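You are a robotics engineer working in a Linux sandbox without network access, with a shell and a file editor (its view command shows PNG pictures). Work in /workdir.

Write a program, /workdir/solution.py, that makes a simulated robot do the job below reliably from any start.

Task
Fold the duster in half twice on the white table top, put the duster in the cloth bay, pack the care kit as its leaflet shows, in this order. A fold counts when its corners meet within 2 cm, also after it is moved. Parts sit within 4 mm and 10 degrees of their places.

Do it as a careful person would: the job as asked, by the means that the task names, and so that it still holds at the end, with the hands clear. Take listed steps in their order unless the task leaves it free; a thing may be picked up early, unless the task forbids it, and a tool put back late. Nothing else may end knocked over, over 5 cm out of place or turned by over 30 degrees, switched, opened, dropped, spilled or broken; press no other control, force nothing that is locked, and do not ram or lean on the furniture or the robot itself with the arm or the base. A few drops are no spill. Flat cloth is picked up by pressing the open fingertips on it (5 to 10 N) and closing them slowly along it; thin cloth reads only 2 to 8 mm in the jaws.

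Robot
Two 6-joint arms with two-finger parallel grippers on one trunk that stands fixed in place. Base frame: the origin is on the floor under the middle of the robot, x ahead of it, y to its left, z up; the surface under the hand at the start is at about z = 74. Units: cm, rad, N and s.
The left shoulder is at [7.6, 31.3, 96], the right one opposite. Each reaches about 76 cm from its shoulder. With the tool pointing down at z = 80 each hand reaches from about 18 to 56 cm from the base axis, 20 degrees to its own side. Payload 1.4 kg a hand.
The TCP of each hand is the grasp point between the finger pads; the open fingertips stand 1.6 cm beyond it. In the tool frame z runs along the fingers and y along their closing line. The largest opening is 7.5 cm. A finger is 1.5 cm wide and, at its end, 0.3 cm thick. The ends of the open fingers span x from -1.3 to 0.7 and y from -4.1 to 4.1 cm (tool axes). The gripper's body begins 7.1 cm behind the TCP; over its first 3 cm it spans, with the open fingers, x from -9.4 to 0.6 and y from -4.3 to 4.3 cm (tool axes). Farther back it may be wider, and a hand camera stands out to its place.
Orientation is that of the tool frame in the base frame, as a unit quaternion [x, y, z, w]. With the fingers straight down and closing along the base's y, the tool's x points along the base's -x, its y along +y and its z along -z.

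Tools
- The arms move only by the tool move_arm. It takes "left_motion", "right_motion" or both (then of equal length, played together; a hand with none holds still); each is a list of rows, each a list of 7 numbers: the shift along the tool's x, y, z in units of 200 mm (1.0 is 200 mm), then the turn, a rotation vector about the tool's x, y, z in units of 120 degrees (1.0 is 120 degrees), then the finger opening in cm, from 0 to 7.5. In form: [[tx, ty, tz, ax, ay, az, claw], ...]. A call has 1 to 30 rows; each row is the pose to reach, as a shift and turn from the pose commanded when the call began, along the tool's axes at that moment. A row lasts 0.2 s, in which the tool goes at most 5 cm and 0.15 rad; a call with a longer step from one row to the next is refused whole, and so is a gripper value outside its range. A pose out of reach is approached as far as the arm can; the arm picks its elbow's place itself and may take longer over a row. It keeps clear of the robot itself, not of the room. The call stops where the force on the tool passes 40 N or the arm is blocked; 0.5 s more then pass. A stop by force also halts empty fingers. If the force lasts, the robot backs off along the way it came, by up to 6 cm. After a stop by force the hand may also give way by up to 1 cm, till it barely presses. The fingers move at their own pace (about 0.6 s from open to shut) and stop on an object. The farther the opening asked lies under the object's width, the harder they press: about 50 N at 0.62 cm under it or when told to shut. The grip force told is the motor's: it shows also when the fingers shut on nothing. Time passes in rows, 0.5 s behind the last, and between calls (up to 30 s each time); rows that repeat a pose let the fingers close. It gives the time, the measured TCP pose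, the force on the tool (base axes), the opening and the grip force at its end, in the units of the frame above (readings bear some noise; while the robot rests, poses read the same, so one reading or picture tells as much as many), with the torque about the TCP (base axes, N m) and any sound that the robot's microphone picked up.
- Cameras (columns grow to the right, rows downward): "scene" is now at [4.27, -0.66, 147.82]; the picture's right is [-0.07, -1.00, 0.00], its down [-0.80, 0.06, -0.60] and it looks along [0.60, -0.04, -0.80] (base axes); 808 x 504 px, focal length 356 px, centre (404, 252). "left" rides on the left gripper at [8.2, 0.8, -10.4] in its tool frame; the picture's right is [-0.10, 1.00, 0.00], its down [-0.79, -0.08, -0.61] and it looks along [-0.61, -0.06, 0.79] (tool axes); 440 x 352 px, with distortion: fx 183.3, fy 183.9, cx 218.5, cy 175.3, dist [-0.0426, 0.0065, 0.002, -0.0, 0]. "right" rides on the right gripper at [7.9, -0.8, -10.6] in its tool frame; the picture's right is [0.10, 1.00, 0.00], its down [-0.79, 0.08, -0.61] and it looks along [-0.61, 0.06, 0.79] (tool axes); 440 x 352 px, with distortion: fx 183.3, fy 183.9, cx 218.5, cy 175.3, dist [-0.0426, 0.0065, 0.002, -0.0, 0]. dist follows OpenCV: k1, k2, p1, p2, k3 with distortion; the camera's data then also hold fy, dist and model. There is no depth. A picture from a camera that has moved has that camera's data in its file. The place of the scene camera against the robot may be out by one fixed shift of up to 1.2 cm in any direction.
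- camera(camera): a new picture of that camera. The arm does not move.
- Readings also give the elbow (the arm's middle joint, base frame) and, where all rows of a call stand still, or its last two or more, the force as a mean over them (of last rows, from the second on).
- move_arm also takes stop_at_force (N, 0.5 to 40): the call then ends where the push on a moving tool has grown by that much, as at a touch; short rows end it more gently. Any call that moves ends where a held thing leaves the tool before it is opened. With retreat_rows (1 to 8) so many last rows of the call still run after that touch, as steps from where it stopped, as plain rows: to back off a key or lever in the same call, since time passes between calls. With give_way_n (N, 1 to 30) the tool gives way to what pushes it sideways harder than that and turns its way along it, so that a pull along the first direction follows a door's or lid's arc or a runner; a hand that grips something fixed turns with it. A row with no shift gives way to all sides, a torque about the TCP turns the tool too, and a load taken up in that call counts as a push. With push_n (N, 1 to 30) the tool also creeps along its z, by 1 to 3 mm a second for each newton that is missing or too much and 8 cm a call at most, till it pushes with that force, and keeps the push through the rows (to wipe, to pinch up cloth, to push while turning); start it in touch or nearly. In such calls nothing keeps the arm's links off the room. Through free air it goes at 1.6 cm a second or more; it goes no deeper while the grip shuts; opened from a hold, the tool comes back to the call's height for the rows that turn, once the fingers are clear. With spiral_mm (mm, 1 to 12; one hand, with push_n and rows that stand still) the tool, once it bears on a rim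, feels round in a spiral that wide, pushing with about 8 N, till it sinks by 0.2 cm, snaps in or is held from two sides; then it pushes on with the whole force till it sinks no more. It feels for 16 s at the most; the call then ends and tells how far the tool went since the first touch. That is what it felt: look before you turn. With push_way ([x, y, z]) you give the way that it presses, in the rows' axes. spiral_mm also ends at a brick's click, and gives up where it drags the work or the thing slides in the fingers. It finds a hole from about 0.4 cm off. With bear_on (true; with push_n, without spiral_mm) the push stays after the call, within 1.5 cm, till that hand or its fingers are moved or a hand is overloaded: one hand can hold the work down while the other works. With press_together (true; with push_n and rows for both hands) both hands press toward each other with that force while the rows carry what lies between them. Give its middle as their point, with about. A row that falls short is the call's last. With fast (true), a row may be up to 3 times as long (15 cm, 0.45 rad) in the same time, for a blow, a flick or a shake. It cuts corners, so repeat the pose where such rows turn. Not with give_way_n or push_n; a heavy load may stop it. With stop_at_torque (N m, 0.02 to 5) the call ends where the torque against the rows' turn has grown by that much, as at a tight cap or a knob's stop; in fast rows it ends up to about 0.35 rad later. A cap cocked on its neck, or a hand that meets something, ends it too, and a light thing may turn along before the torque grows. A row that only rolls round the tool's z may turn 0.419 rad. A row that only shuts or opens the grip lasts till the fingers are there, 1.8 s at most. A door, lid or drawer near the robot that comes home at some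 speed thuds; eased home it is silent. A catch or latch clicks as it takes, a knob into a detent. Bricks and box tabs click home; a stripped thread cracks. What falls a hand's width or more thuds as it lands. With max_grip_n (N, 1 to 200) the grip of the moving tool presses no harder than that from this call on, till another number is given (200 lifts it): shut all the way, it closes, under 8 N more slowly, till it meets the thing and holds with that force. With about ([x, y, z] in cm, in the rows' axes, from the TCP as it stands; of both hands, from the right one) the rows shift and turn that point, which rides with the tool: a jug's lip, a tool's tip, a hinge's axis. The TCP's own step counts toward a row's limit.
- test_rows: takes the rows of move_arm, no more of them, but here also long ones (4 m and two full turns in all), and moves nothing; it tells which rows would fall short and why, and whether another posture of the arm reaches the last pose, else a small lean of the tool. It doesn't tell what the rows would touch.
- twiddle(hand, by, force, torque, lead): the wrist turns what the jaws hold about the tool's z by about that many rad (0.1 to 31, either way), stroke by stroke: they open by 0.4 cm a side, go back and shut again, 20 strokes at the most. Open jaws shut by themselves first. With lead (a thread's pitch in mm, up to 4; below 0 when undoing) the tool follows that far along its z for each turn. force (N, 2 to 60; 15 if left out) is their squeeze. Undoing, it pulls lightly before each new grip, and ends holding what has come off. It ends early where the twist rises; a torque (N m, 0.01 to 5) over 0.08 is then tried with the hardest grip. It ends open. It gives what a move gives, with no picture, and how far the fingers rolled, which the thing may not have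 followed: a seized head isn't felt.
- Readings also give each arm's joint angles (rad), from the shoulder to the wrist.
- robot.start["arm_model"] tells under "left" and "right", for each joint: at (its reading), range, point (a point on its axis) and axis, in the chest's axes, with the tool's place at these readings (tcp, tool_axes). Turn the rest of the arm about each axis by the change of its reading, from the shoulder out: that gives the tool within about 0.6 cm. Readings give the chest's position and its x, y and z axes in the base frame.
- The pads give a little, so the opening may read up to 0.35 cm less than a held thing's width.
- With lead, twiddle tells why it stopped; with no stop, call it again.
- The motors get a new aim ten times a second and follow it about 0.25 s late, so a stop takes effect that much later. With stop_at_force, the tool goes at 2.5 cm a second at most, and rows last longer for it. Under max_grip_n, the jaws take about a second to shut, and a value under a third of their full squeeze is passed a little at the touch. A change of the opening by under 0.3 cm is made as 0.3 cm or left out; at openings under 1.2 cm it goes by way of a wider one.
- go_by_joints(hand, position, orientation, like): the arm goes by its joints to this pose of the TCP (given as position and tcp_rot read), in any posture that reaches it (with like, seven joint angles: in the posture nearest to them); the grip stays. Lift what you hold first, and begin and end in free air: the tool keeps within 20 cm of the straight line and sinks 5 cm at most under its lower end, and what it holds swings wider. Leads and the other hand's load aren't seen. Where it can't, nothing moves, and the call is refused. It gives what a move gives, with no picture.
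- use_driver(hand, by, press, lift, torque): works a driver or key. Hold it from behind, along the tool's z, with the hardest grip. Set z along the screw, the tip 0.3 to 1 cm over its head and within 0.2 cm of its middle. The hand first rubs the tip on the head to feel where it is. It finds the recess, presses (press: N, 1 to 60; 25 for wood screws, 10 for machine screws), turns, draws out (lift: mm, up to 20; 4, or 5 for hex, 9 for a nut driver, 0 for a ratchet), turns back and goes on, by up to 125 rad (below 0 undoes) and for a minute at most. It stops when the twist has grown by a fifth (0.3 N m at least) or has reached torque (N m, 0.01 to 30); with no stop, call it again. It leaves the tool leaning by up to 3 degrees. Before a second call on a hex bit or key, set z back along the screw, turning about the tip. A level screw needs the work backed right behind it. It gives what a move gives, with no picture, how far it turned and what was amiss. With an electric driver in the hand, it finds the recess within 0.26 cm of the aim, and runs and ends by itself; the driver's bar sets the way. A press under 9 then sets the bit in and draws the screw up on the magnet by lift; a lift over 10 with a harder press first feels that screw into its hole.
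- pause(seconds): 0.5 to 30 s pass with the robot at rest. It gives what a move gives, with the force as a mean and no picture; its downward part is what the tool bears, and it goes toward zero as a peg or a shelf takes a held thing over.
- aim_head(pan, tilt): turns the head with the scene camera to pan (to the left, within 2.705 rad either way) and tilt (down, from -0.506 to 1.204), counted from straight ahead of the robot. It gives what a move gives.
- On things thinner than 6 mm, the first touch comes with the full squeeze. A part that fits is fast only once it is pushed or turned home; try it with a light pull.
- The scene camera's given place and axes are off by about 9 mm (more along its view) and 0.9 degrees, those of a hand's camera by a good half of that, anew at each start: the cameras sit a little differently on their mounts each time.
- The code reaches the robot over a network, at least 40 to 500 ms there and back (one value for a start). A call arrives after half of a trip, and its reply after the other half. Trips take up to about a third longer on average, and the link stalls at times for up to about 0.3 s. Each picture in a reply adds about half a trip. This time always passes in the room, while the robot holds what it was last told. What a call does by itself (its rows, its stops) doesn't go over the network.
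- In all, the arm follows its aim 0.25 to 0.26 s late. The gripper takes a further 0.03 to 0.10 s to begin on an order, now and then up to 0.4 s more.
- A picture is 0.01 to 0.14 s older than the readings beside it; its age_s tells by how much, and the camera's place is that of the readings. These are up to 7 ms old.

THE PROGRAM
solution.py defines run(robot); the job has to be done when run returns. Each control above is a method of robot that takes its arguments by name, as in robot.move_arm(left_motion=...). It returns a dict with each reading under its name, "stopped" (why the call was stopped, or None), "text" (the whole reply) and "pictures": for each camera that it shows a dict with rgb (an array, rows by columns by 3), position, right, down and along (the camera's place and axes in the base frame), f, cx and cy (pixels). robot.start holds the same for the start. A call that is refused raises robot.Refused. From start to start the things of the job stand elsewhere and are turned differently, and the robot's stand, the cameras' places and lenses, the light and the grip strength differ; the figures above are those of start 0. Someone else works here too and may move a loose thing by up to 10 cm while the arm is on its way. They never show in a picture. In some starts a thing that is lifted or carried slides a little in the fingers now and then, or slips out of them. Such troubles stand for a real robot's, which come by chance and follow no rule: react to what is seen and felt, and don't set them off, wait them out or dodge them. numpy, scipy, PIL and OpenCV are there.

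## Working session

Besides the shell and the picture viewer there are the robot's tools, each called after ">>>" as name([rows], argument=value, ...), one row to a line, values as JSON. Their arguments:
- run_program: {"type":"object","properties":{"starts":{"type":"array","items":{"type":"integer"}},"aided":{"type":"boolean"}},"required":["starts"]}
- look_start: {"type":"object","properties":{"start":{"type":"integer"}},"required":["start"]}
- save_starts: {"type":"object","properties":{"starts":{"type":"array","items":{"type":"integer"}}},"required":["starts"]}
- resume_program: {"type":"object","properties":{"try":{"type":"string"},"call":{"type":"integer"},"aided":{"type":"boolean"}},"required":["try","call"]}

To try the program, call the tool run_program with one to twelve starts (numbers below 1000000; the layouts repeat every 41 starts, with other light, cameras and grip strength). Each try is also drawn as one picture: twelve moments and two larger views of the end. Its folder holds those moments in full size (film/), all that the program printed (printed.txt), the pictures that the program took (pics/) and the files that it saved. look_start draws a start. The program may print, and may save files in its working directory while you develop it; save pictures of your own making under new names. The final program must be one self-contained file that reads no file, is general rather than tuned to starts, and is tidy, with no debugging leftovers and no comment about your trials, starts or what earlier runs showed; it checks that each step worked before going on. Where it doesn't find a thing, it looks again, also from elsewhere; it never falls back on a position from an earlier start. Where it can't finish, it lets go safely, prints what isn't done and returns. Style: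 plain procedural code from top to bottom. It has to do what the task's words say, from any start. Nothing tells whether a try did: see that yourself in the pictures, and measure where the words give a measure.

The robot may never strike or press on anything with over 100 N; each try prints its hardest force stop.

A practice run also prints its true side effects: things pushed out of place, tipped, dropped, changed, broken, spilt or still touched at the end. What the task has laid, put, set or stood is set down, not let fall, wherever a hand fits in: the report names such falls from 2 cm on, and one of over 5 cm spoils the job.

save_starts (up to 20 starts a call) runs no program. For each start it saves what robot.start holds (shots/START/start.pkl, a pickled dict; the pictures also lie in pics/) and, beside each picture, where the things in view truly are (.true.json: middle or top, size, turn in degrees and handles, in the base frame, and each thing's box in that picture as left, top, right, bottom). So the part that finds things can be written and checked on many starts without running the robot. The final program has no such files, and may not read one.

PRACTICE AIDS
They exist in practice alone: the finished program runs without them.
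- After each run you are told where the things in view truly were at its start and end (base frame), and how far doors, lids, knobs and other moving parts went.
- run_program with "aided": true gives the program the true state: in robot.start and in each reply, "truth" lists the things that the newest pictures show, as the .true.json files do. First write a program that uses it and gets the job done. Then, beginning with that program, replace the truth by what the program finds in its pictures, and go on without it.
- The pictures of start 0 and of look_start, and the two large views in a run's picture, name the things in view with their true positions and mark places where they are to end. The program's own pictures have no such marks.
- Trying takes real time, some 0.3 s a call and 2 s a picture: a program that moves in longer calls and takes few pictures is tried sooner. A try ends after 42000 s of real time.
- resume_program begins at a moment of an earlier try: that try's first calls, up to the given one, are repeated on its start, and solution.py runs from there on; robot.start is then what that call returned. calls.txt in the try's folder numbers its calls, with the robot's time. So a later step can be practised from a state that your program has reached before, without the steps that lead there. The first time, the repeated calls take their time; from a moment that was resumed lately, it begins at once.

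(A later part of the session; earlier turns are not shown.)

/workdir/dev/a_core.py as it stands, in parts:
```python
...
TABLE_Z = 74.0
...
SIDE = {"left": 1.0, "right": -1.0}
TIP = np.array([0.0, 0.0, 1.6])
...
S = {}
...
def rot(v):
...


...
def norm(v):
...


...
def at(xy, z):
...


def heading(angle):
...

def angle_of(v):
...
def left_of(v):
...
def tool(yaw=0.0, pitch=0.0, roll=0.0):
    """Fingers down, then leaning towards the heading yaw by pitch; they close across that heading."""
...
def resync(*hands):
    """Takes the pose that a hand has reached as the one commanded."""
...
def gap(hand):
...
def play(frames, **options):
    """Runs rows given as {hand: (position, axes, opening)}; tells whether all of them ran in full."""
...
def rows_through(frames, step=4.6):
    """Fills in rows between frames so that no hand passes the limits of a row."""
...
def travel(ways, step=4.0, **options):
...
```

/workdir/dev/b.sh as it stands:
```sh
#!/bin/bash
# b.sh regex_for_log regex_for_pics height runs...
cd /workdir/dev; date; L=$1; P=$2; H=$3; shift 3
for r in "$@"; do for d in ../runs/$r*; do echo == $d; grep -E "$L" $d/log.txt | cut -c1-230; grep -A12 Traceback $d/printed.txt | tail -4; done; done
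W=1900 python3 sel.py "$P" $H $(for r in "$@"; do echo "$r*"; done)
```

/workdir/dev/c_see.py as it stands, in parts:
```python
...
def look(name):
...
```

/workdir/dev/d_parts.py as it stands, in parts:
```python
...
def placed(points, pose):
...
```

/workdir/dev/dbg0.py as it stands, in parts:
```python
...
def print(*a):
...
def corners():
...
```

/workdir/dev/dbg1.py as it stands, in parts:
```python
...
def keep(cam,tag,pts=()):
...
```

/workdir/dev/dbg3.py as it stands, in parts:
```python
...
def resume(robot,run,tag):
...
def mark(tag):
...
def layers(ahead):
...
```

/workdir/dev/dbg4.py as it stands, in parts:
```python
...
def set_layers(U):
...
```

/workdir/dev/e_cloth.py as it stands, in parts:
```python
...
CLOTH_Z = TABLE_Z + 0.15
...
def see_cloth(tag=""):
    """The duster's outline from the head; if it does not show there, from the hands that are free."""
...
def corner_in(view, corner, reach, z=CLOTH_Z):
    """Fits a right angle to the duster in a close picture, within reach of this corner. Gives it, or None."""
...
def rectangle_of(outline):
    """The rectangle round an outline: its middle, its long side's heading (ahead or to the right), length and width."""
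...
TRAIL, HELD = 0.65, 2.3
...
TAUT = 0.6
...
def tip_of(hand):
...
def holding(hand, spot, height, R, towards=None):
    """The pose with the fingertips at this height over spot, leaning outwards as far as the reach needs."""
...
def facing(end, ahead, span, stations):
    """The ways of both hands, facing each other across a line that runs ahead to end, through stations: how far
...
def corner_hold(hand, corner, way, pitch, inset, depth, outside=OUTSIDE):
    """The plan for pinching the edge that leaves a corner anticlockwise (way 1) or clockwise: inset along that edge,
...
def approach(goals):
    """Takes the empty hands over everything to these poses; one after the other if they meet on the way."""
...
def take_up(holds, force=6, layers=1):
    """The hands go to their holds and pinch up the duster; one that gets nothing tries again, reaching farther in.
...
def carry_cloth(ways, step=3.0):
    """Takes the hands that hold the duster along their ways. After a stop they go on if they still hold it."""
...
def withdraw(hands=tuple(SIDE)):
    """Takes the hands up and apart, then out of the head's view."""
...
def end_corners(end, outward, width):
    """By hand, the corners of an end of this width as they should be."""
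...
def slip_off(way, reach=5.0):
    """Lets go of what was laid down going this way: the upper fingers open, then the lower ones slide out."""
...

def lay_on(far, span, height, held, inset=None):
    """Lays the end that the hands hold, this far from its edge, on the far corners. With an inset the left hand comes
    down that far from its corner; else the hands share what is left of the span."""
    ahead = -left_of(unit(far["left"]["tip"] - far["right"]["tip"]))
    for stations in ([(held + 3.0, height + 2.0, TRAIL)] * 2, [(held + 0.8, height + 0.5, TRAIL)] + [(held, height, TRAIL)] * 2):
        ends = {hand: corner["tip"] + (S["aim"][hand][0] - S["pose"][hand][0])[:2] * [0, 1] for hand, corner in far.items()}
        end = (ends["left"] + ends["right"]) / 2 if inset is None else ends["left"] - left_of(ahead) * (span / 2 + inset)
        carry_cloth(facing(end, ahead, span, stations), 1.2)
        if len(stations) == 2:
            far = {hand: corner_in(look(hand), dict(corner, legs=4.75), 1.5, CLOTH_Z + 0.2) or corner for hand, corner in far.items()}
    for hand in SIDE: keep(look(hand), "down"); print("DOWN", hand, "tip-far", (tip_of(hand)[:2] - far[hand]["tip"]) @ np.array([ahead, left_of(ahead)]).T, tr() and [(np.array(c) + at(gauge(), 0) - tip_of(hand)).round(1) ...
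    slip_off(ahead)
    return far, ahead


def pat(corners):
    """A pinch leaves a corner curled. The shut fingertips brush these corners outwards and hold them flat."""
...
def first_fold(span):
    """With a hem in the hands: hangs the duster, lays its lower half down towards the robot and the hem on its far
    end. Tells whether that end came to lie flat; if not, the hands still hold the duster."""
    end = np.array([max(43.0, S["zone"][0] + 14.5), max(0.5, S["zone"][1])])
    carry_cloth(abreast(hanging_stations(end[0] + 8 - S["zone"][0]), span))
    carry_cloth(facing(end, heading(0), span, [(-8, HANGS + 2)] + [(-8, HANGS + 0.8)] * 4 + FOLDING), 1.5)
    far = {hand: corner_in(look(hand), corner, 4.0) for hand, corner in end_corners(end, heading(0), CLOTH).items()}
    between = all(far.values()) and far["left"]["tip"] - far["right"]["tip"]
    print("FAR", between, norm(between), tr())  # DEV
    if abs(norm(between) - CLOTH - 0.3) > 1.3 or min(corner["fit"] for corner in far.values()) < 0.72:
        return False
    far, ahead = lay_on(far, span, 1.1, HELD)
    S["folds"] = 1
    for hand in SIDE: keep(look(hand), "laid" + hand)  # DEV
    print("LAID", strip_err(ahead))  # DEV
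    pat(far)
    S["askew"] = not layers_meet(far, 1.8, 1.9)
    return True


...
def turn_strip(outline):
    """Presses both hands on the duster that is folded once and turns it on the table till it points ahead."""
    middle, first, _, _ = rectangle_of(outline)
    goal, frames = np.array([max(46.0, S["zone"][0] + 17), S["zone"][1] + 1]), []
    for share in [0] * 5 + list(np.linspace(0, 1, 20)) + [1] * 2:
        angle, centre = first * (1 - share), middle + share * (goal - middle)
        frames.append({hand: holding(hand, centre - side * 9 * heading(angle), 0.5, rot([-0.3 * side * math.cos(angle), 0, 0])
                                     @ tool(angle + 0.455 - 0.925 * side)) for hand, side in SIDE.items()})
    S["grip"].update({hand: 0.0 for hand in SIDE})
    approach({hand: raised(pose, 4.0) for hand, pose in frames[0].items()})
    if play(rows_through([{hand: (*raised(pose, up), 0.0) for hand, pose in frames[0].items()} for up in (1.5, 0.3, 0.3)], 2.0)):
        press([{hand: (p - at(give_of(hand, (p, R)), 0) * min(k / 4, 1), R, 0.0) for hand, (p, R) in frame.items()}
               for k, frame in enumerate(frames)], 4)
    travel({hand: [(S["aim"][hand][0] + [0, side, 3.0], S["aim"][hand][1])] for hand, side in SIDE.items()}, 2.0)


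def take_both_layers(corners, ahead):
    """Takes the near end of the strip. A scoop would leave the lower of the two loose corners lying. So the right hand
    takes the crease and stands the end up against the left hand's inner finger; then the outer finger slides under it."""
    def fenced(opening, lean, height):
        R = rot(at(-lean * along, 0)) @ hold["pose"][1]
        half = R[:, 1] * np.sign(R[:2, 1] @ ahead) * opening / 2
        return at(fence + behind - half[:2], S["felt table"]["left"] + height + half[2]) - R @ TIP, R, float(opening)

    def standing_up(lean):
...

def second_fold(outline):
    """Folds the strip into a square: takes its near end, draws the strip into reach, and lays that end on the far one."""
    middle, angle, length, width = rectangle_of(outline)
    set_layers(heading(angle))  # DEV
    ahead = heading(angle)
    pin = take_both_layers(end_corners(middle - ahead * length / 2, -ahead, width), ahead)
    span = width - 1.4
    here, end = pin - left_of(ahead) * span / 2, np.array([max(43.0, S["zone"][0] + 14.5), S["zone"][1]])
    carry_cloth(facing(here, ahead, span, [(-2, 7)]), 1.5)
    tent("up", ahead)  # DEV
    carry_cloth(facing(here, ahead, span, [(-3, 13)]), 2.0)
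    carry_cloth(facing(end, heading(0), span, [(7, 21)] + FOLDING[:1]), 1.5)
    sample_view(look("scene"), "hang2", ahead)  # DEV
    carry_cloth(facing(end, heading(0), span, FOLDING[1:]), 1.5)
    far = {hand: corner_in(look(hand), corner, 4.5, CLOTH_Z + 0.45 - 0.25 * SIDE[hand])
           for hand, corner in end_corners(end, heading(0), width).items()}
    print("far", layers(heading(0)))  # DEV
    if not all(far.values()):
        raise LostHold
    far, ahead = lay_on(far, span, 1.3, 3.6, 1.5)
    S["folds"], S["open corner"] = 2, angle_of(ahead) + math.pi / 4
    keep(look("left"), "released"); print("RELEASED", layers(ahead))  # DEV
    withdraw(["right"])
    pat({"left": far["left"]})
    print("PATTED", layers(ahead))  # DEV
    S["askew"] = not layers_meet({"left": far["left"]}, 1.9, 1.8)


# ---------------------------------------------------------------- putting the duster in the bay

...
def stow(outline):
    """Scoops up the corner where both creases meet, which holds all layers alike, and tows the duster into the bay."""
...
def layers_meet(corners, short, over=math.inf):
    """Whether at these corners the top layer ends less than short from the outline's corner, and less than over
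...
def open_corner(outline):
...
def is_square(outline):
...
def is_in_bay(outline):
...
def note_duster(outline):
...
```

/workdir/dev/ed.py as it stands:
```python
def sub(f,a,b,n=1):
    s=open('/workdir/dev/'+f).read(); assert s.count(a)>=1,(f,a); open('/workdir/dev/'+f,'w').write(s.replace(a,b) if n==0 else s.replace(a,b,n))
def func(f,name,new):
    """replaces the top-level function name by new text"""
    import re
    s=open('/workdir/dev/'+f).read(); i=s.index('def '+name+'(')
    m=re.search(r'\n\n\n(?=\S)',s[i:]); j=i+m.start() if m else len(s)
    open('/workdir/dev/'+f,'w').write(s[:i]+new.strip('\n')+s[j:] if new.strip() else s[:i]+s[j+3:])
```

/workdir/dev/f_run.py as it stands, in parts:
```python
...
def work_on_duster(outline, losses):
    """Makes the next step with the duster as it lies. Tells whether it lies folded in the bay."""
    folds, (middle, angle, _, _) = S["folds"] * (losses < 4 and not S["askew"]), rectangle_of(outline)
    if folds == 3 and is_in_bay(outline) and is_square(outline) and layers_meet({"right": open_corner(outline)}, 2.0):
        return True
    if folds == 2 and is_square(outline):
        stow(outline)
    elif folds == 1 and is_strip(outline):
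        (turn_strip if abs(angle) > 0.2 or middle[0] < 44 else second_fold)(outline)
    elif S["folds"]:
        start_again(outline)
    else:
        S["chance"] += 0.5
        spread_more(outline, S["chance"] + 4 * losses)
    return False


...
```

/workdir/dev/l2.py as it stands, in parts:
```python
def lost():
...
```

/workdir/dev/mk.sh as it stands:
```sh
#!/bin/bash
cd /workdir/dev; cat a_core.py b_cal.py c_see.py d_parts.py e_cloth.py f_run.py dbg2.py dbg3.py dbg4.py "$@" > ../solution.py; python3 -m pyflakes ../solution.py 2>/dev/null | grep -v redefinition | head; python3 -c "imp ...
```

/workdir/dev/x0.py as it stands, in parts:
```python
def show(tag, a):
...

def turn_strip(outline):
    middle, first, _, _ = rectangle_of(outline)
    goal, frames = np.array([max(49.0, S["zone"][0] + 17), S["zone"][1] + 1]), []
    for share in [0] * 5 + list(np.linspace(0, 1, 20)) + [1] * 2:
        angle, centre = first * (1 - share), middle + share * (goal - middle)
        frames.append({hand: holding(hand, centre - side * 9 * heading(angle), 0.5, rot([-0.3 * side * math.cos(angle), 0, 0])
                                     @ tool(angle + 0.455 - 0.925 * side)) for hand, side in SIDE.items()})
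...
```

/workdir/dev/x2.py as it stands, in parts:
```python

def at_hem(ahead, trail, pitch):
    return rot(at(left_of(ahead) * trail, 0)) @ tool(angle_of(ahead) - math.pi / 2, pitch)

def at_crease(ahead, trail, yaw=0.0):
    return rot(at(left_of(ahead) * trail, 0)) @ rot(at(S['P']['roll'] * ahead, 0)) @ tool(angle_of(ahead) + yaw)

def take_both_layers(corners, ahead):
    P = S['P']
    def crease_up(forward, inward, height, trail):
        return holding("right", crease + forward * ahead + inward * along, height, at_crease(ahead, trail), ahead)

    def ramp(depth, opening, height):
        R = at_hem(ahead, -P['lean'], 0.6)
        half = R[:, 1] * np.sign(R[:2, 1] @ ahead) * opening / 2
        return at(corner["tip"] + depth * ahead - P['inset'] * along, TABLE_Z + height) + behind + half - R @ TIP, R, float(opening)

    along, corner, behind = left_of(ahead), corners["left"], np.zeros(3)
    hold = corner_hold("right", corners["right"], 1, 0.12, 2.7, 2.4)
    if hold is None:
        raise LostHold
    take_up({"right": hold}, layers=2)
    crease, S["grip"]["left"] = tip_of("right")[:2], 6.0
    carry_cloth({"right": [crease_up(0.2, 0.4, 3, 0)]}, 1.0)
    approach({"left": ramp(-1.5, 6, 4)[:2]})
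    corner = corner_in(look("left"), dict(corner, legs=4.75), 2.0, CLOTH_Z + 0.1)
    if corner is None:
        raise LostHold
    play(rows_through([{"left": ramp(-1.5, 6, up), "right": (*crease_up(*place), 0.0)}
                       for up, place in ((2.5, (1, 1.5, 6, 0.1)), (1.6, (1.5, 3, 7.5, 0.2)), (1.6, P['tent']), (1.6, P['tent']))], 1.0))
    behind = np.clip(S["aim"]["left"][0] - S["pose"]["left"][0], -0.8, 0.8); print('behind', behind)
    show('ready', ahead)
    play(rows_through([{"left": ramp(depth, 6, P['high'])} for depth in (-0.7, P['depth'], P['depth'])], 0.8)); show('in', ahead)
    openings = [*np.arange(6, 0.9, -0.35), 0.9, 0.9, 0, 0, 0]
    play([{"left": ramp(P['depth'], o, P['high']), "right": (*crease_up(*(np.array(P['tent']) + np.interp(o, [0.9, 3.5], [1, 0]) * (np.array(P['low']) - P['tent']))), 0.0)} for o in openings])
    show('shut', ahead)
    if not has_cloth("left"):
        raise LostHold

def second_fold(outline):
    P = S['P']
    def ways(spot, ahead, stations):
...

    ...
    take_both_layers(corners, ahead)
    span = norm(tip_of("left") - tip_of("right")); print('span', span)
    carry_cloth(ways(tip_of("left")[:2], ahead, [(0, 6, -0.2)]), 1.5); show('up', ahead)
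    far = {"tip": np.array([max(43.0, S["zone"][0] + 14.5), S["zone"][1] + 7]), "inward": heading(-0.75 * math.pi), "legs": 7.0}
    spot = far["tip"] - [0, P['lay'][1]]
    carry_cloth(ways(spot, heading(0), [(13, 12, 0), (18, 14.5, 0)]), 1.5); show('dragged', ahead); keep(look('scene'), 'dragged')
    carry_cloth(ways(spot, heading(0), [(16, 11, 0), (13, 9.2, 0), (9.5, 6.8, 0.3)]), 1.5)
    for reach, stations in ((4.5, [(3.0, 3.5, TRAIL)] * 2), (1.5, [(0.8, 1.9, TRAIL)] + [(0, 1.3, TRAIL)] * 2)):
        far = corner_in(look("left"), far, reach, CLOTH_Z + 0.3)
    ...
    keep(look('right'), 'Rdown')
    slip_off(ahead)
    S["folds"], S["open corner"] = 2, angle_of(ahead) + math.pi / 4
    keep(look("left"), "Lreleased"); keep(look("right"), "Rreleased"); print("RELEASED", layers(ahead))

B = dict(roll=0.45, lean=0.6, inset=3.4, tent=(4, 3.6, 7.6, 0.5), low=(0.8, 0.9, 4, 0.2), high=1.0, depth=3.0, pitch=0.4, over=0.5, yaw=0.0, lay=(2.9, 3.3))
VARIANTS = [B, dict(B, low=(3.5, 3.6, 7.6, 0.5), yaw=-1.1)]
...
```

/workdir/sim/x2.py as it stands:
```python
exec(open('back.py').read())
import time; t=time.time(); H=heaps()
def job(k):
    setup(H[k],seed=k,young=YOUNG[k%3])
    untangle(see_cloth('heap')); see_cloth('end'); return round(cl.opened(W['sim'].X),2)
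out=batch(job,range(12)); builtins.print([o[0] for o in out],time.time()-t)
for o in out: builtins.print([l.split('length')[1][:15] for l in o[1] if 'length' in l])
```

View /tmp/m.png

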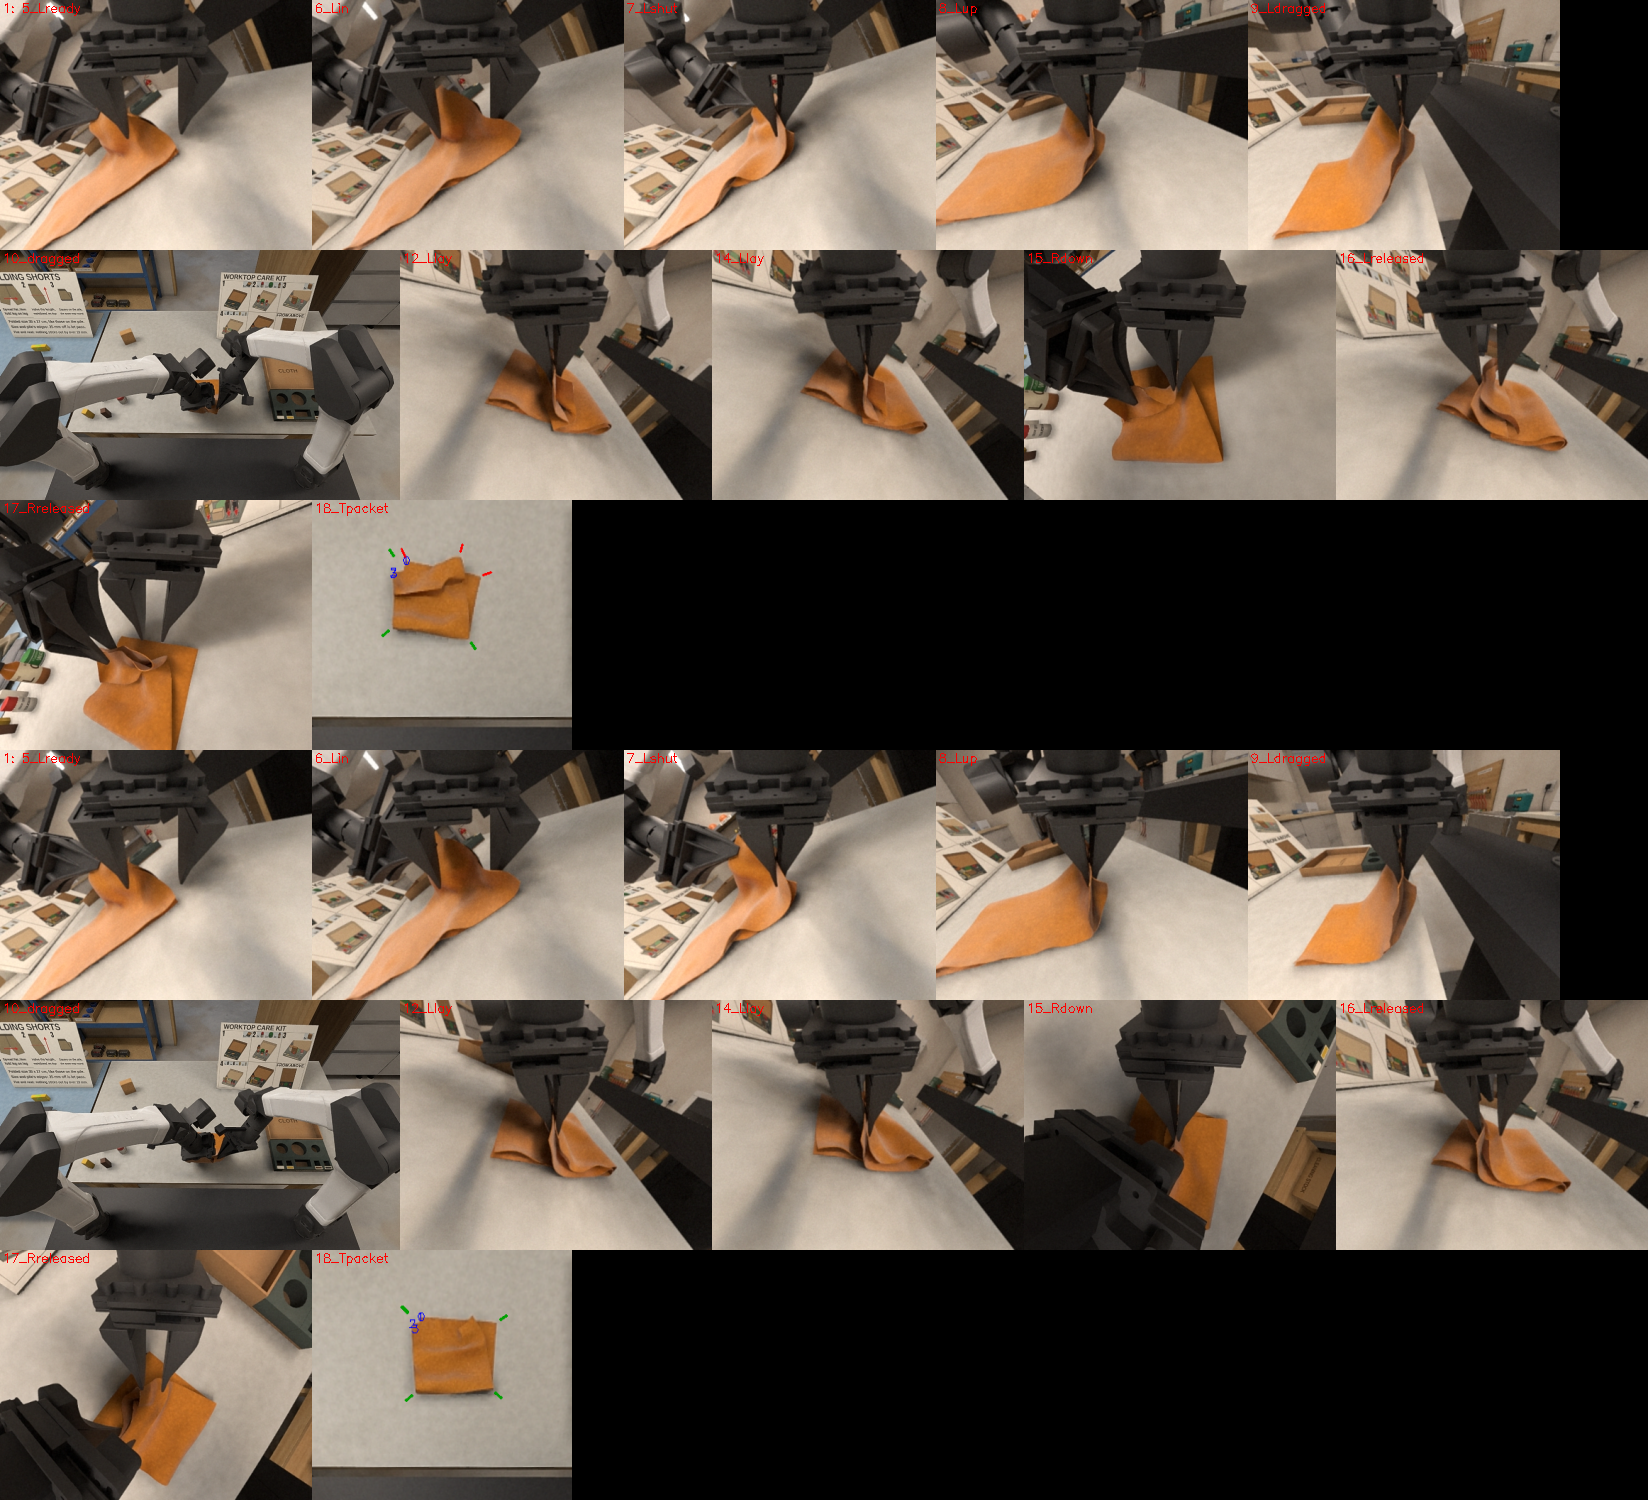

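```bash
cd /workdir/dev; cat > /tmp/e.py <<'E'
from ed import *
f='x2.py'
sub(f,'''    far = {"tip": np.array([max(43.0, S["zone"][0] + 14.5), S["zone"][1] + 7]), "inward": heading(-0.75 * math.pi), "legs": 7.0}
    spot = far["tip"] - [0, P['lay'][1]]
    carry_cloth(ways(spot, heading(0), [(13, 12, 0), (18, 14.5, 0)]), 1.5); show('dragged', ahead); keep(look('scene'), 'dragged')
    carry_cloth(ways(spot, heading(0), [(16, 11, 0), (13, 9.2, 0), (9.5, 6.8, 0.3)]), 1.5)
    for reach, stations in ((4.5, [(3.0, 3.5, TRAIL)] * 2), (1.5, [(0.8, 1.9, TRAIL)] + [(0, 1.3, TRAIL)] * 2)):''',
'''    shift = ahead * (max(42.0, S["zone"][0] + 14) - corners["left"]["tip"][0])
    far = {"tip": corners["left"]["tip"] + shift, "inward": heading(angle - 0.75 * math.pi), "legs": 7.0}
    spot = far["tip"] + left_of(ahead) * ((tip_of("left")[:2] - far["tip"]) @ left_of(ahead))
    carry_cloth(ways(spot, ahead, [(13, 12, 0), (18.5, 15.3, 0)]), 1.5); show('dragged', ahead)
    carry_cloth(ways(spot, ahead, P['arc']), 1.5); show('over', ahead)
    for reach, stations in ((4.5, [P['near']] * 2), (1.5, [(0.7, 2.3, TRAIL)] + [(0, 1.0, TRAIL)] * 2)):''')
sub(f,'''    slip_off(ahead)
''','''    start = dict(S['aim'])
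    play([{hand: (p + at(ahead * forward, up), R, opening) for hand, (p, R) in start.items()} for opening, forward, up in P['free']])
''')
sub(f,'span = norm(tip_of("left") - tip_of("right"))','span = norm(tip_of("left") - tip_of("right")) + 0.6')
s=open('/workdir/dev/x2.py').read(); i=s.index('B = dict'); j=s.index('def run')
open('/workdir/dev/x2.py','w').write(s[:i]+'''B = dict(roll=0.45, lean=0.6, inset=3.4, tent=(4, 3.6, 7.6, 0.5), low=(0.8, 0.9, 4, 0.2), high=1.0, depth=1.3, pitch=0.4, over=0.0, yaw=-1.1, lay=(2.6, 3.8),
    arc=[(16, 11.8, 0), (12, 10.6, 0.1), (8.5, 8.3, 0.35)], near=(2.7, 4.8, TRAIL),
    free=[(0.8, 0.3, 0), (1.6, 0.6, 0.1), (2.4, 0.9, 0.3), (3, 1.3, 0.8), (3, 1.7, 1.6), (3, 2.1, 2.6), (3, 2.3, 3.8), (3, 2.3, 5), (3, 2.3, 5)])
VARIANTS = [B, dict(B, low=(3, 3.6, 7.6, 0.5), tent=(3, 3.8, 8.4, 0.4), inset=3.8, high=1.3, depth=1.6, pitch=0.3)]
'''+s[j:])
E
PYTHONPATH=. python3 /tmp/e.py; rm -rf /tmp/variant; mkdir /tmp/variant; ./mk.sh l2.py x0.py x2.py
```

```text
(no output)
```

>>> resume_program(try="165_start1", call=265, aided=true)

```text
start 1: the program ran to its end; ended at 548 s after 38 calls; force stops 0; side effects: ck cloth is still touched; picture: runs/169_start1/film.png
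truly, at the start (base frame, cm): duster middle [46.8, -9.9, 76.3], its own corners [[42.0, -10.0, 74.1], [47.0, -18.9, 74.1], [41.4, -12.8, 78.1], [45.3, 1.7, 74.1]], 20% lying open; white table top top [56.0, -7.0, 74.0], turned -90.0 degrees; cloth bay top [49.5, -39.5, 74.4], turned -90.0 degrees; worktop oil bottle middle [41.2, 33.7, 79.6], turned 100.0 degrees; green beeswax tin middle [39.8, 13.2, 76.3], turned 169.0 degrees; touch up pot middle [34.1, 33.1, 76.9], turned 22.0 degrees; cork block middle [67.2, 37.2, 77.7], turned -61.0 degrees; brown filler stick middle [35.2, 22.5, 77.0], turned 163.0 degrees; white filler stick middle [25.9, 11.2, 77.0], turned 16.0 degrees; black filler stick middle [52.5, 30.4, 77.0], turned 38.0 degrees; yellow filler stick middle [59.9, 8.6, 77.0], turned -160.0 degrees; care kit caddy middle [43.1, -39.5, 75.7], turned -90.0 degrees
truly, at the end (base frame, cm): duster middle [32.1, -1.6, 76.3], its own corners [[41.7, 1.7, 74.1], [41.6, 1.8, 74.9], [35.2, 6.0, 82.6], [33.2, 6.9, 82.7]], 27% lying open; white table top top [56.0, -7.0, 74.0], turned -90.0 degrees; cloth bay top [49.5, -39.5, 74.4], turned -90.0 degrees; touch up pot middle [34.1, 33.1, 76.9], turned 22.0 degrees; care kit caddy middle [43.1, -39.5, 75.7], turned -90.0 degrees
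```

>>> resume_program(try="165_start1", call=265, aided=true)

```text
start 1: the program ran to its end; ended at 569 s after 52 calls; force stops 0; side effects: none; picture: runs/170_start1/film.png
truly, at the start (base frame, cm): duster middle [46.8, -9.9, 76.3], its own corners [[42.0, -10.0, 74.1], [47.0, -18.9, 74.1], [41.4, -12.8, 78.1], [45.3, 1.7, 74.1]], 20% lying open; white table top top [56.0, -7.0, 74.0], turned -90.0 degrees; cloth bay top [49.5, -39.5, 74.4], turned -90.0 degrees; worktop oil bottle middle [41.2, 33.7, 79.6], turned 100.0 degrees; green beeswax tin middle [39.8, 13.2, 76.3], turned 169.0 degrees; touch up pot middle [34.1, 33.1, 76.9], turned 22.0 degrees; cork block middle [67.2, 37.2, 77.7], turned -61.0 degrees; brown filler stick middle [35.2, 22.5, 77.0], turned 163.0 degrees; white filler stick middle [25.9, 11.2, 77.0], turned 16.0 degrees; black filler stick middle [52.5, 30.4, 77.0], turned 38.0 degrees; yellow filler stick middle [59.9, 8.6, 77.0], turned -160.0 degrees; care kit caddy middle [43.1, -39.5, 75.7], turned -90.0 degrees
truly, at the end (base frame, cm): duster middle [35.9, -2.7, 74.5], its own corners [[43.6, 1.9, 74.1], [43.6, 1.9, 74.2], [42.8, 2.8, 74.2], [42.5, 2.6, 75.5]], 25% lying open; white table top top [56.0, -7.0, 74.0], turned -90.0 degrees; cloth bay top [49.5, -39.5, 74.4], turned -90.0 degrees; worktop oil bottle middle [41.2, 33.7, 79.6], turned 100.0 degrees; green beeswax tin middle [45.4, 44.1, 76.3], turned -146.0 degrees; touch up pot middle [34.1, 33.1, 76.9], turned 22.0 degrees; cork block middle [67.2, 37.2, 77.7], turned -61.0 degrees; brown filler stick middle [27.7, 37.7, 77.0], turned -161.0 degrees; white filler stick middle [34.9, 41.5, 77.0], turned 108.0 degrees;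 black filler stick middle [52.5, 30.4, 77.0], turned 38.0 degrees; yellow filler stick middle [27.3, 44.7, 77.0], turned -101.0 degrees; care kit caddy middle [43.1, -39.5, 75.7], turned -90.0 degrees; folded shorts middle [41.0, 73.8, 76.4], turned -89.0 degrees; folded shorts middle [40.4, 72.9, 74.8], turned -91.0 degrees
```

```bash
cd /workdir/dev; ./b.sh 'SHOW|pinch|LOST|PLAY|behind|span|RELEASED|packet' '_L|_R|dragged|packet' 200 169 170
```

```text
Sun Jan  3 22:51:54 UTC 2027
== ../runs/169_start1
 515.6    pinch right [35.31 -5.85] open 3.6 down [-0.4  -0.06  0.18] got [0.25 1.56 0.2 ] gap 0.2 (2, [-0.4, 12.2, -1.7])
 529.1 behind [-0.09 -0.18  0.8 ]
 529.1 SHOW ready top/bot [[0.3, 1.0, 0.8], [0.4, 0.9, 0.2]] L [1.4 3.8 2.5] K [6.5 8.7 8.3] in tool [[2.8, -1.9, -1.0], [3.1, -2.1, -0.6]] F 0.6 5.97 0.2 far [[29.4, 0.2, 0.1], [29.3, 0.2, 0.9]]
 531.4 SHOW in top/bot [[0.6, 0.8, 0.9], [0.7, 1.3, 0.2]] L [4.2 4.3 2.7] K [6.6 8.7 8.3] in tool [[2.6, -4.0, -2.5], [2.5, -4.3, -1.7]] F 0.8 5.97 0.2 far [[29.4, 0.2, 0.1], [29.3, 0.2, 0.9]]
 536.7 SHOW shut top/bot [[2.8, 0.7, 3.3], [1.6, 1.1, 1.9]] L [2.8 4.6 1.9] K [ 3.5 11.5  4.5] in tool [[2.6, 0.9, -3.1], [2.5, -0.9, -2.6]] F 2.4 0.2 0.2 far [[29.4, 0.2, 0.1], [29.3, 0.2, 0.9]]
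 536.7 span 7.973041088309333
 540.2 SHOW up top/bot [[3.9, 1.7, 7.3], [2.7, 1.3, 6.5]] L [3.1 4.8 5.5] K [ 3.1 12.1  6.3] in tool [[2.2, 1.1, -2.7], [2.8, -0.2, -2.4]] F 0.0 0.2 0.2 far [[27.5, 1.5, 0.1], [27.3, 1.5, 0.9]]
 544.1 SHOW dragged top/bot [[-9.5, 2.2, 16.3], [-11.0, 1.6, 15.6]] L [-11.    5.3  14.6] K [-11.   12.2  15.8] in tool [[2.2, 1.5, -2.7], [3.0, -0.0, -2.3]] F -0.7 0.2 0.2 far [[8.1, 5.8, 0.1], [7.9, 5.7, 0.9]]
 547.4 SHOW over top/bot [[1.0, 2.5, 8.6], [-1.1, 1.9, 8.7]] L [-1.3  5.1  7.7] K [-1.3 12.5  8.8] in tool [[1.8, 2.0, -2.5], [2.6, -0.1, -2.2]] F 1.3 0.2 0.2 far [[8.1, 5.8, 0.1], [8.0, 5.7, 0.9]]
 547.4 LOST 0.2 0.2 ['second_fold']
== ../runs/170_start1
 516.8    pinch right [35.25 -5.89] open 3.6 down [-0.4  -0.01  0.14] got [0.3  1.35 0.22] gap 0.2 (2, [-0.5, 12.2, -1.7])
 530.5 behind [-0.13 -0.17  0.8 ]
 530.5 SHOW ready top/bot [[0.3, 1.0, 0.7], [0.5, 0.8, 0.1]] L [1.6 4.3 2.5] K [5.8 8.7 8.9] in tool [[3.2, -2.0, -1.3], [3.7, -2.2, -0.8]] F 0.2 5.97 0.2 far [[29.5, 0.3, 0.1], [29.3, 0.2, 0.9]]
 533.0 SHOW in top/bot [[0.5, 0.7, 0.8], [0.6, 1.0, 0.2]] L [4.6 4.6 3.1] K [5.8 8.7 9. ] in tool [[3.0, -4.7, -2.6], [3.1, -4.9, -2.0]] F 1.0 5.97 0.2 far [[29.5, 0.3, 0.1], [29.3, 0.2, 0.9]]
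 538.3 SHOW shut top/bot [[2.3, 0.1, 2.9], [1.7, 0.7, 2.0]] L [3.1 5.  2.2] K [5.8 8.8 8.2] in tool [[3.4, -0.2, -3.6], [3.1, -1.2, -3.0]] F 0.5 0.23 0.2 far [[29.5, 0.3, 0.1], [29.3, 0.2, 0.9]]
 538.3 span 8.17691854519816
 541.4 SHOW up top/bot [[4.0, 1.3, 7.8], [3.0, 1.2, 7.0]] L [3.6 5.3 5.5] K [ 3.4 12.5  6.6] in tool [[3.2, 0.8, -3.3], [3.5, -0.4, -2.8]] F 0.1 0.23 0.2 far [[27.3, 1.3, 0.1], [27.1, 1.3, 0.9]]
 545.3 SHOW dragged top/bot [[-9.6, 1.9, 16.8], [-10.8, 1.7, 16.2]] L [-10.8   5.9  14.7] K [-10.8  12.8  15.8] in tool [[3.1, 1.2, -3.3], [3.5, -0.1, -2.7]] F 0.4 0.23 0.2 far [[7.7, 5.3, 0.1], [7.5, 5.2, 0.9]]
 548.6 SHOW over top/bot [[0.8, 2.0, 9.2], [-1.6, 2.4, 9.5]] L [-1.2  5.8  7.7] K [-1.1 13.   8.8] in tool [[3.0, 1.4, -3.1], [2.8, -1.0, -2.5]] F 0.9 0.23 0.2 far [[7.7, 5.3, 0.1], [7.5, 5.2, 0.9]]
 552.0 SHOW lay top/bot [[3.6, 4.5, 5.6], [2.7, 4.4, 5.6]] L [1.8 8.4 4.4] K [ 1.8 15.7  5.4] in tool [[3.2, 1.0, -3.0], [3.4, 0.2, -2.6]] F -0.2 0.23 0.2 far [[7.7, 5.3, 0.1], [7.5, 5.2, 0.8]]
 555.0 SHOW lay top/bot [[5.9, 4.5, 3.4], [4.2, 4.7, 3.6]] L [4.3 8.5 1.9] K [ 4.7 15.6  2.5] in tool [[3.2, 0.9, -3.2], [3.1, -0.7, -2.6]] F 4.1 0.23 0.2 far [[8.6, 4.9, 0.1], [8.6, 4.8, 0.2]]
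 557.8    PLAY None ['left hand out of reach, approached as far as the arm can: row 5 (row 5: joint 4 at its end (1 is at the shoulder); short by 0.9 cm and 0.0 rad)']
 557.8 RELEASED (0.1 0.0 0.1) (-2.0 0.5 3.2) (-3.0 -0.1 3.6) max 4.7
 568.6 top 18 packet ([[43.6, 1.9, 74.1], [43.6, 1.9, 74.2], [42.8, 2.8, 74.2], [42.5, 2.6, 75.5]], 0.25, 76.4) area 195 [0.1, 1.2, 1.3, 1.9, 1.2, 1.8]
```

View /tmp/m.png

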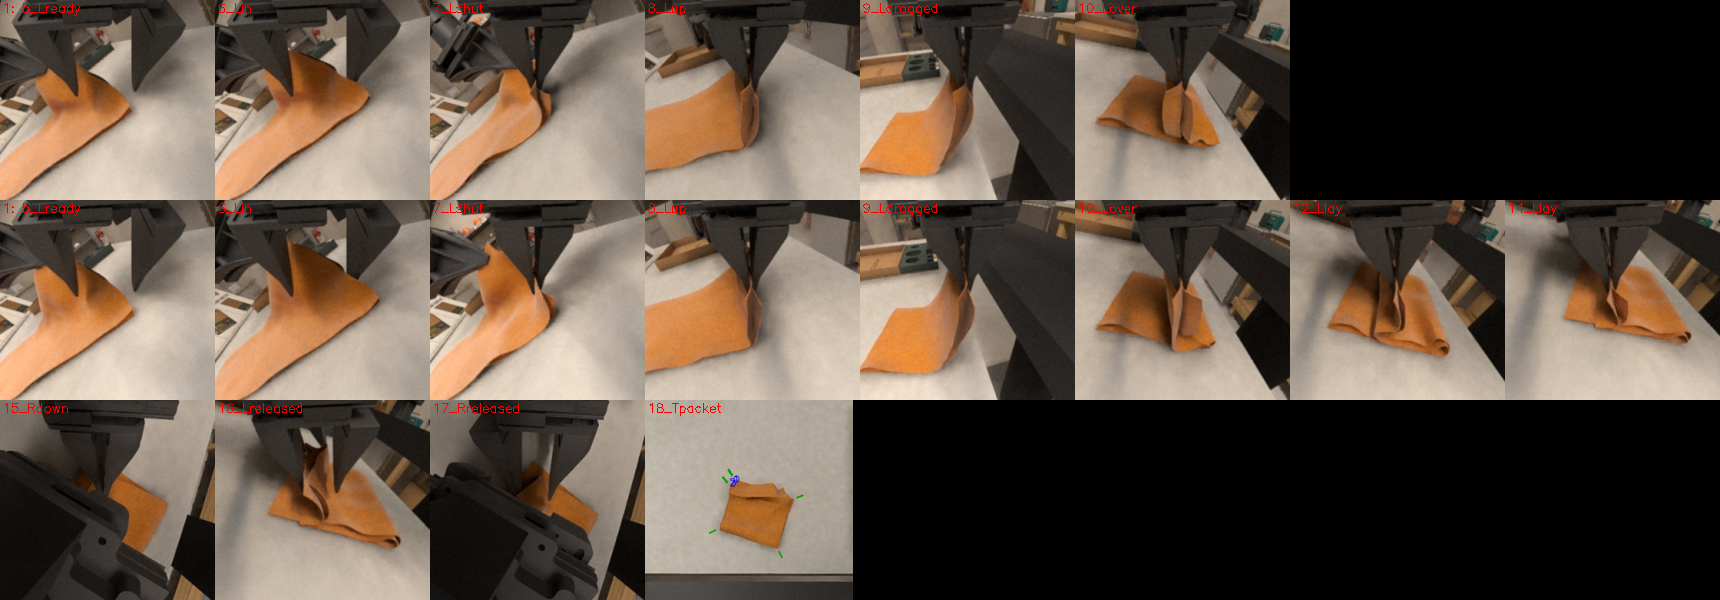

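```bash
cd /workdir/dev
cat > /tmp/e.py <<'E'
from ed import *
f='e_cloth.py'
sub(f,'max(46.0, S["zone"][0] + 17)','max(49.0, S["zone"][0] + 17)')
sub('f_run.py','middle[0] < 44','middle[0] < 47')
func(f,'take_both_layers','''
def at_hem(ahead, trail, pitch):
    return rot(at(left_of(ahead) * trail, 0)) @ tool(angle_of(ahead) - math.pi / 2, pitch)


def at_crease(ahead, trail, yaw):
    return rot(at(left_of(ahead) * trail, 0)) @ rot(at(0.45 * ahead, 0)) @ tool(angle_of(ahead) + yaw)


def take_both_layers(corners, ahead):
    """Takes the near end of the strip. A scoop would leave the lower of the two loose corners lying. So the right hand
    lifts the crease, and the left one slides a finger under both hems beside the corners that still lie."""
    def crease_up(share):
        spot = crease + share ** 2 * (3.0 * ahead + 3.8 * along)
        return holding("right", spot, 8.4 * share, at_crease(ahead, 0.4 * share ** 2, 0.0), ahead)

    def under_hem(depth, height, opening=6.0):
        R = at_hem(ahead, -0.6, 0.6)
        lower_tip = at(corner["tip"] + depth * ahead - 3.7 * along, TABLE_Z + height) + behind
        return lower_tip + R[:, 1] * np.sign(R[:2, 1] @ ahead) * opening / 2 - R @ TIP, R, float(opening)

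    along, corner, behind = left_of(ahead), dict(corners["left"], legs=4.75), np.zeros(3)
    hold = corner_hold("right", corners["right"], 1, 0.12, 2.7, 2.4)
    if hold is None:
        raise LostHold
    take_up({"right": hold}, layers=2)
    crease, S["grip"]["left"] = tip_of("right")[:2], 6.0
    carry_cloth({"right": [crease_up(0.35)]}, 1.0)
    approach({"left": under_hem(-1.5, 4.0)[:2]})
    corner = corner_in(look("left"), corner, 2.0, CLOTH_Z + 0.1) or dict(corner, tip=corner["tip"] - 0.6 * along)
    play(rows_through([{"left": under_hem(-1.5, height), "right": (*crease_up(share), 0.0)}
                       for share, height in ((0.6, 3.0), (0.8, 2.0), (1, 2.0), (1, 2.0))], 1.0))
    behind = np.clip(S["aim"]["left"][0] - S["pose"]["left"][0], -1.5, 1.5)
    print("behind", behind); show("ready", ahead)  # DEV
    play(rows_through([{"left": under_hem(depth, 1.1)} for depth in (-0.7, 1.6, 1.6)], 0.8))
    show("in", ahead)  # DEV
    for height in (1.1, 1.6):
        if play([{"left": under_hem(1.6, height, opening)} for opening in (*np.arange(gap("left"), 0.6, -0.4), 0, 0, 0)]):
            break
    show("shut", ahead)  # DEV
    if not all(map(has_cloth, SIDE)):
        play(rows_through([{"left": under_hem(-3, 4.0, 3.0)}], 0.5))
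        travel({"right": [crease_up(share) for share in (0.8, 0.6, 0.4, 0.15)]}, 1.0)
        raise LostHold


def with_strip(corner, span, stations):
    """The ways of the hands that hold the strip's end, through stations: how far short of this far left corner, how
    high, and how much the fingers trail. The twist of the crease in the right hand takes up some cloth."""
    ahead = heading(angle_of(corner["inward"]) + 0.75 * math.pi)
    left = corner["tip"] - 4.2 * left_of(ahead)
    right = left - span * left_of(ahead)
    return {"left": [holding("left", left - short * ahead, height, at_hem(ahead, trail, 0.3), ahead)
                     for short, height, trail in stations],
            "right": [holding("right", right - short * ahead, 0.85 * height, at_crease(ahead, max(trail, 0.4), -1.1), ahead)
                      for short, height, trail in stations]}
''')
func(f,'second_fold','''
def second_fold(outline):
    """Folds the strip into a square: takes its near end, draws the strip into reach, and lays that end on the far one."""
    middle, angle, length, width = rectangle_of(outline)
    ahead = heading(angle)
    corners = end_corners(middle - ahead * length / 2, -ahead, width)
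    set_layers(ahead); S["P0"] = corners["left"]["tip"]; print("START", layers(ahead))  # DEV
    take_both_layers(corners, ahead)
    S["askew"], span = True, norm(tip_of("left") - tip_of("right")) + TAUT
    drawn = max(42.0, S["zone"][0] + 14) - corners["left"]["tip"][0]
    far = {"tip": corners["left"]["tip"] + drawn * ahead, "inward": heading(angle - 0.75 * math.pi), "legs": 4.75}
    carry_cloth(with_strip(far, span, [(drawn - 4, 6.5, -0.2), (13, 12.5, 0), (18.5, 15.8, 0)]), 1.5)
    for reach, stations in ((7.0, [(16, 11.8, 0), (12, 10.2, 0.1), (8.5, 7.6, 0.35)]), (2.5, [(4.7, 4.2, TRAIL)] * 2),
                            (1.5, [(2.8, 2.4, TRAIL)] + [(2.6, 1.4, TRAIL)] * 2)):
        show("lay", ahead)  # DEV
        seen = corner_in(look("left"), far, reach, CLOTH_Z + 0.3)
        far = seen or far
        behind = (S["aim"]["left"][0] - S["pose"]["left"][0])[:2] * [0, 1]
        carry_cloth(with_strip(dict(far, tip=far["tip"] + behind), span, stations), 1.3)
    show("down", ahead)  # DEV
    ahead = heading(angle_of(far["inward"]) + 0.75 * math.pi)
    open_along(ahead, [(0.8, 0, 0), (1.6, 0, 0.1), (2.4, 0, 0.4), (3, 0, 1), (3, 0.3, 1.8), (3, 0.7, 2.8), (3, 1, 4), (3, 1, 5)])
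    S["folds"], S["open corner"] = 2, angle_of(-far["inward"])
    keep(look("left"), "Lreleased"); print("RELEASED", layers(ahead))  # DEV
    withdraw(["right"])
    pat({"left": corner_in(look("left"), far, 2.0, CLOTH_Z + 0.3) or far})
    keep(look("left"), "Lpatted"); print("PATTED", layers(ahead))  # DEV
    S["askew"] = not layers_meet({"left": far}, 1.9, 1.8)
''')
func(f,'slip_off','''
def open_along(way, steps):
    """Lets go of what was laid down going this way. The fingers on that side keep their place while the others open;
    each step gives the opening, and how far the hands have gone on and up."""
    start, frames = {hand: S["aim"][hand] for hand in SIDE}, []
    for opening, ahead, up in steps:
        frames.append({})
        for hand, (p, R) in start.items():
            tip = placed(TIP, (p, R)) + R[:, 1] * np.sign(R[:2, 1] @ -way) * opening / 2 + at(way * ahead, up)
            frames[-1][hand] = (*holding(hand, tip[:2], tip[2] - S["felt table"][hand], R), opening)
    play(frames)


def slip_off(way, reach=5.0):
    """The upper fingers open, then the lower ones slide out from under the hem."""
    steps = [(opening, 0, 0) for opening in (0.7, 1.4, 2.0, 2.0)] + [(2.0, ahead, 0) for ahead in np.arange(0.7, reach, 0.7)]
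    open_along(way, steps + [(2.0, reach + 0.3, 1.0), (2.0, reach + 0.3, 3.5)])
''')
sub(f,"[(0.8, 0, 0), (1.6, 0, 0.1), (2.4, 0, 0.4), (3, 0, 1), (3, 0.3, 1.8), (3, 0.7, 2.8), (3, 1, 4), (3, 1, 5)]","[(0.8, 0.4, 0), (1.6, 1, 0), (2.4, 1.6, 0), (3.2, 2.2, 0.2), (4, 3, 0.6), (4, 3.5, 1.6), (4, 3.8, 3), (4, 3.8, 4)]")
sub(f,'''def lay_on(far, span, height, held, inset=None):
    """Lays the end that the hands hold, this far from its edge, on the far corners. With an inset the left hand comes
    down that far from its corner; else the hands share what is left of the span."""''','''def lay_on(far, span):
    """Lays the hem that the hands hold on the far corners. Gives these as last seen."""''')
sub(f,'([(held + 3.0, height + 2.0, TRAIL)] * 2, [(held + 0.8, height + 0.5, TRAIL)] + [(held, height, TRAIL)] * 2)','([(HELD + 3.0, 3.1, TRAIL)] * 2, [(HELD + 0.8, 1.6, TRAIL)] + [(HELD, 1.1, TRAIL)] * 2)')
sub(f,'''        end = (ends["left"] + ends["right"]) / 2 if inset is None else ends["left"] - left_of(ahead) * (span / 2 + inset)
        carry_cloth(facing(end, ahead, span, stations), 1.2)''','''        carry_cloth(facing((ends["left"] + ends["right"]) / 2, ahead, span, stations), 1.2)''')
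sub(f,'lay_on(far, span, 1.1, HELD)','lay_on(far, span)')
s=open('/workdir/dev/x0.py').read(); open('/workdir/dev/dbg4.py','a').write(s[:s.index('def turn_strip')])
E
PYTHONPATH=. python3 /tmp/e.py
cat > x3.py <<'E'

def run(robot):
    resume(robot, '165_start1', 'turned45'); resync('left', 'right')
    turn_strip(see_cloth('a')); withdraw()
    try:
        second_fold(see_cloth('b'))
        withdraw(); o = see_cloth('packet'); is_square(o); note_duster(o); mark('packet'); stow(o)
        withdraw(); o = see_cloth('bay'); print(is_in_bay(o), is_square(o), layers_meet({"right": open_corner(o)}, 2.0))
    except LostHold:
        lost()
E
./mk.sh l2.py x3.py
```

```text
(no output)
```

>>> resume_program(try="165_start1", call=265, aided=true)

```text
start 1: the program ran to its end; ended at 648 s after 84 calls; force stops 0; side effects: none; picture: runs/171_start1/film.png
truly, at the start (base frame, cm): duster middle [46.8, -9.9, 76.3], its own corners [[42.0, -10.0, 74.1], [47.0, -18.9, 74.1], [41.4, -12.8, 78.1], [45.3, 1.7, 74.1]], 20% lying open; white table top top [56.0, -7.0, 74.0], turned -90.0 degrees; cloth bay top [49.5, -39.5, 74.4], turned -90.0 degrees; worktop oil bottle middle [41.2, 33.7, 79.6], turned 100.0 degrees; green beeswax tin middle [39.8, 13.2, 76.3], turned 169.0 degrees; touch up pot middle [34.1, 33.1, 76.9], turned 22.0 degrees; cork block middle [67.2, 37.2, 77.7], turned -61.0 degrees; brown filler stick middle [35.2, 22.5, 77.0], turned 163.0 degrees; white filler stick middle [25.9, 11.2, 77.0], turned 16.0 degrees; black filler stick middle [52.5, 30.4, 77.0], turned 38.0 degrees; yellow filler stick middle [59.9, 8.6, 77.0], turned -160.0 degrees; care kit caddy middle [43.1, -39.5, 75.7], turned -90.0 degrees
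truly, at the end (base frame, cm): duster middle [47.7, -39.7, 74.9], its own corners [[39.8, -33.1, 74.5], [39.9, -33.0, 74.6], [42.5, -32.6, 74.6], [42.8, -32.3, 75.5]], 26% lying open; white table top top [56.0, -7.0, 74.0], turned -90.0 degrees; cloth bay top [49.5, -39.5, 74.4], turned -90.0 degrees; worktop oil bottle middle [41.2, 33.7, 79.6], turned 100.0 degrees; green beeswax tin middle [45.4, 44.1, 76.3], turned -146.0 degrees; touch up pot middle [34.1, 33.1, 76.9], turned 22.0 degrees; cork block middle [67.2, 37.2, 77.7], turned -61.0 degrees; brown filler stick middle [27.7, 37.7, 77.0], turned -161.0 degrees; white filler stick middle [34.9, 41.5, 77.0], turned 108.0 degrees; black filler stick middle [52.5, 30.4, 77.0], turned 38.0 degrees; yellow filler stick middle [27.3, 44.7, 77.0], turned -101.0 degrees; care kit caddy middle [43.1, -39.5, 75.7], turned -90.0 degrees; care kit leaflet middle [77.6, -28.9, 87.3], turned -93.0 degrees; folded shorts middle [41.0, 73.8, 76.4], turned -89.0 degrees; folded shorts middle [40.4, 72.9, 74.8], turned -91.0 degrees
```

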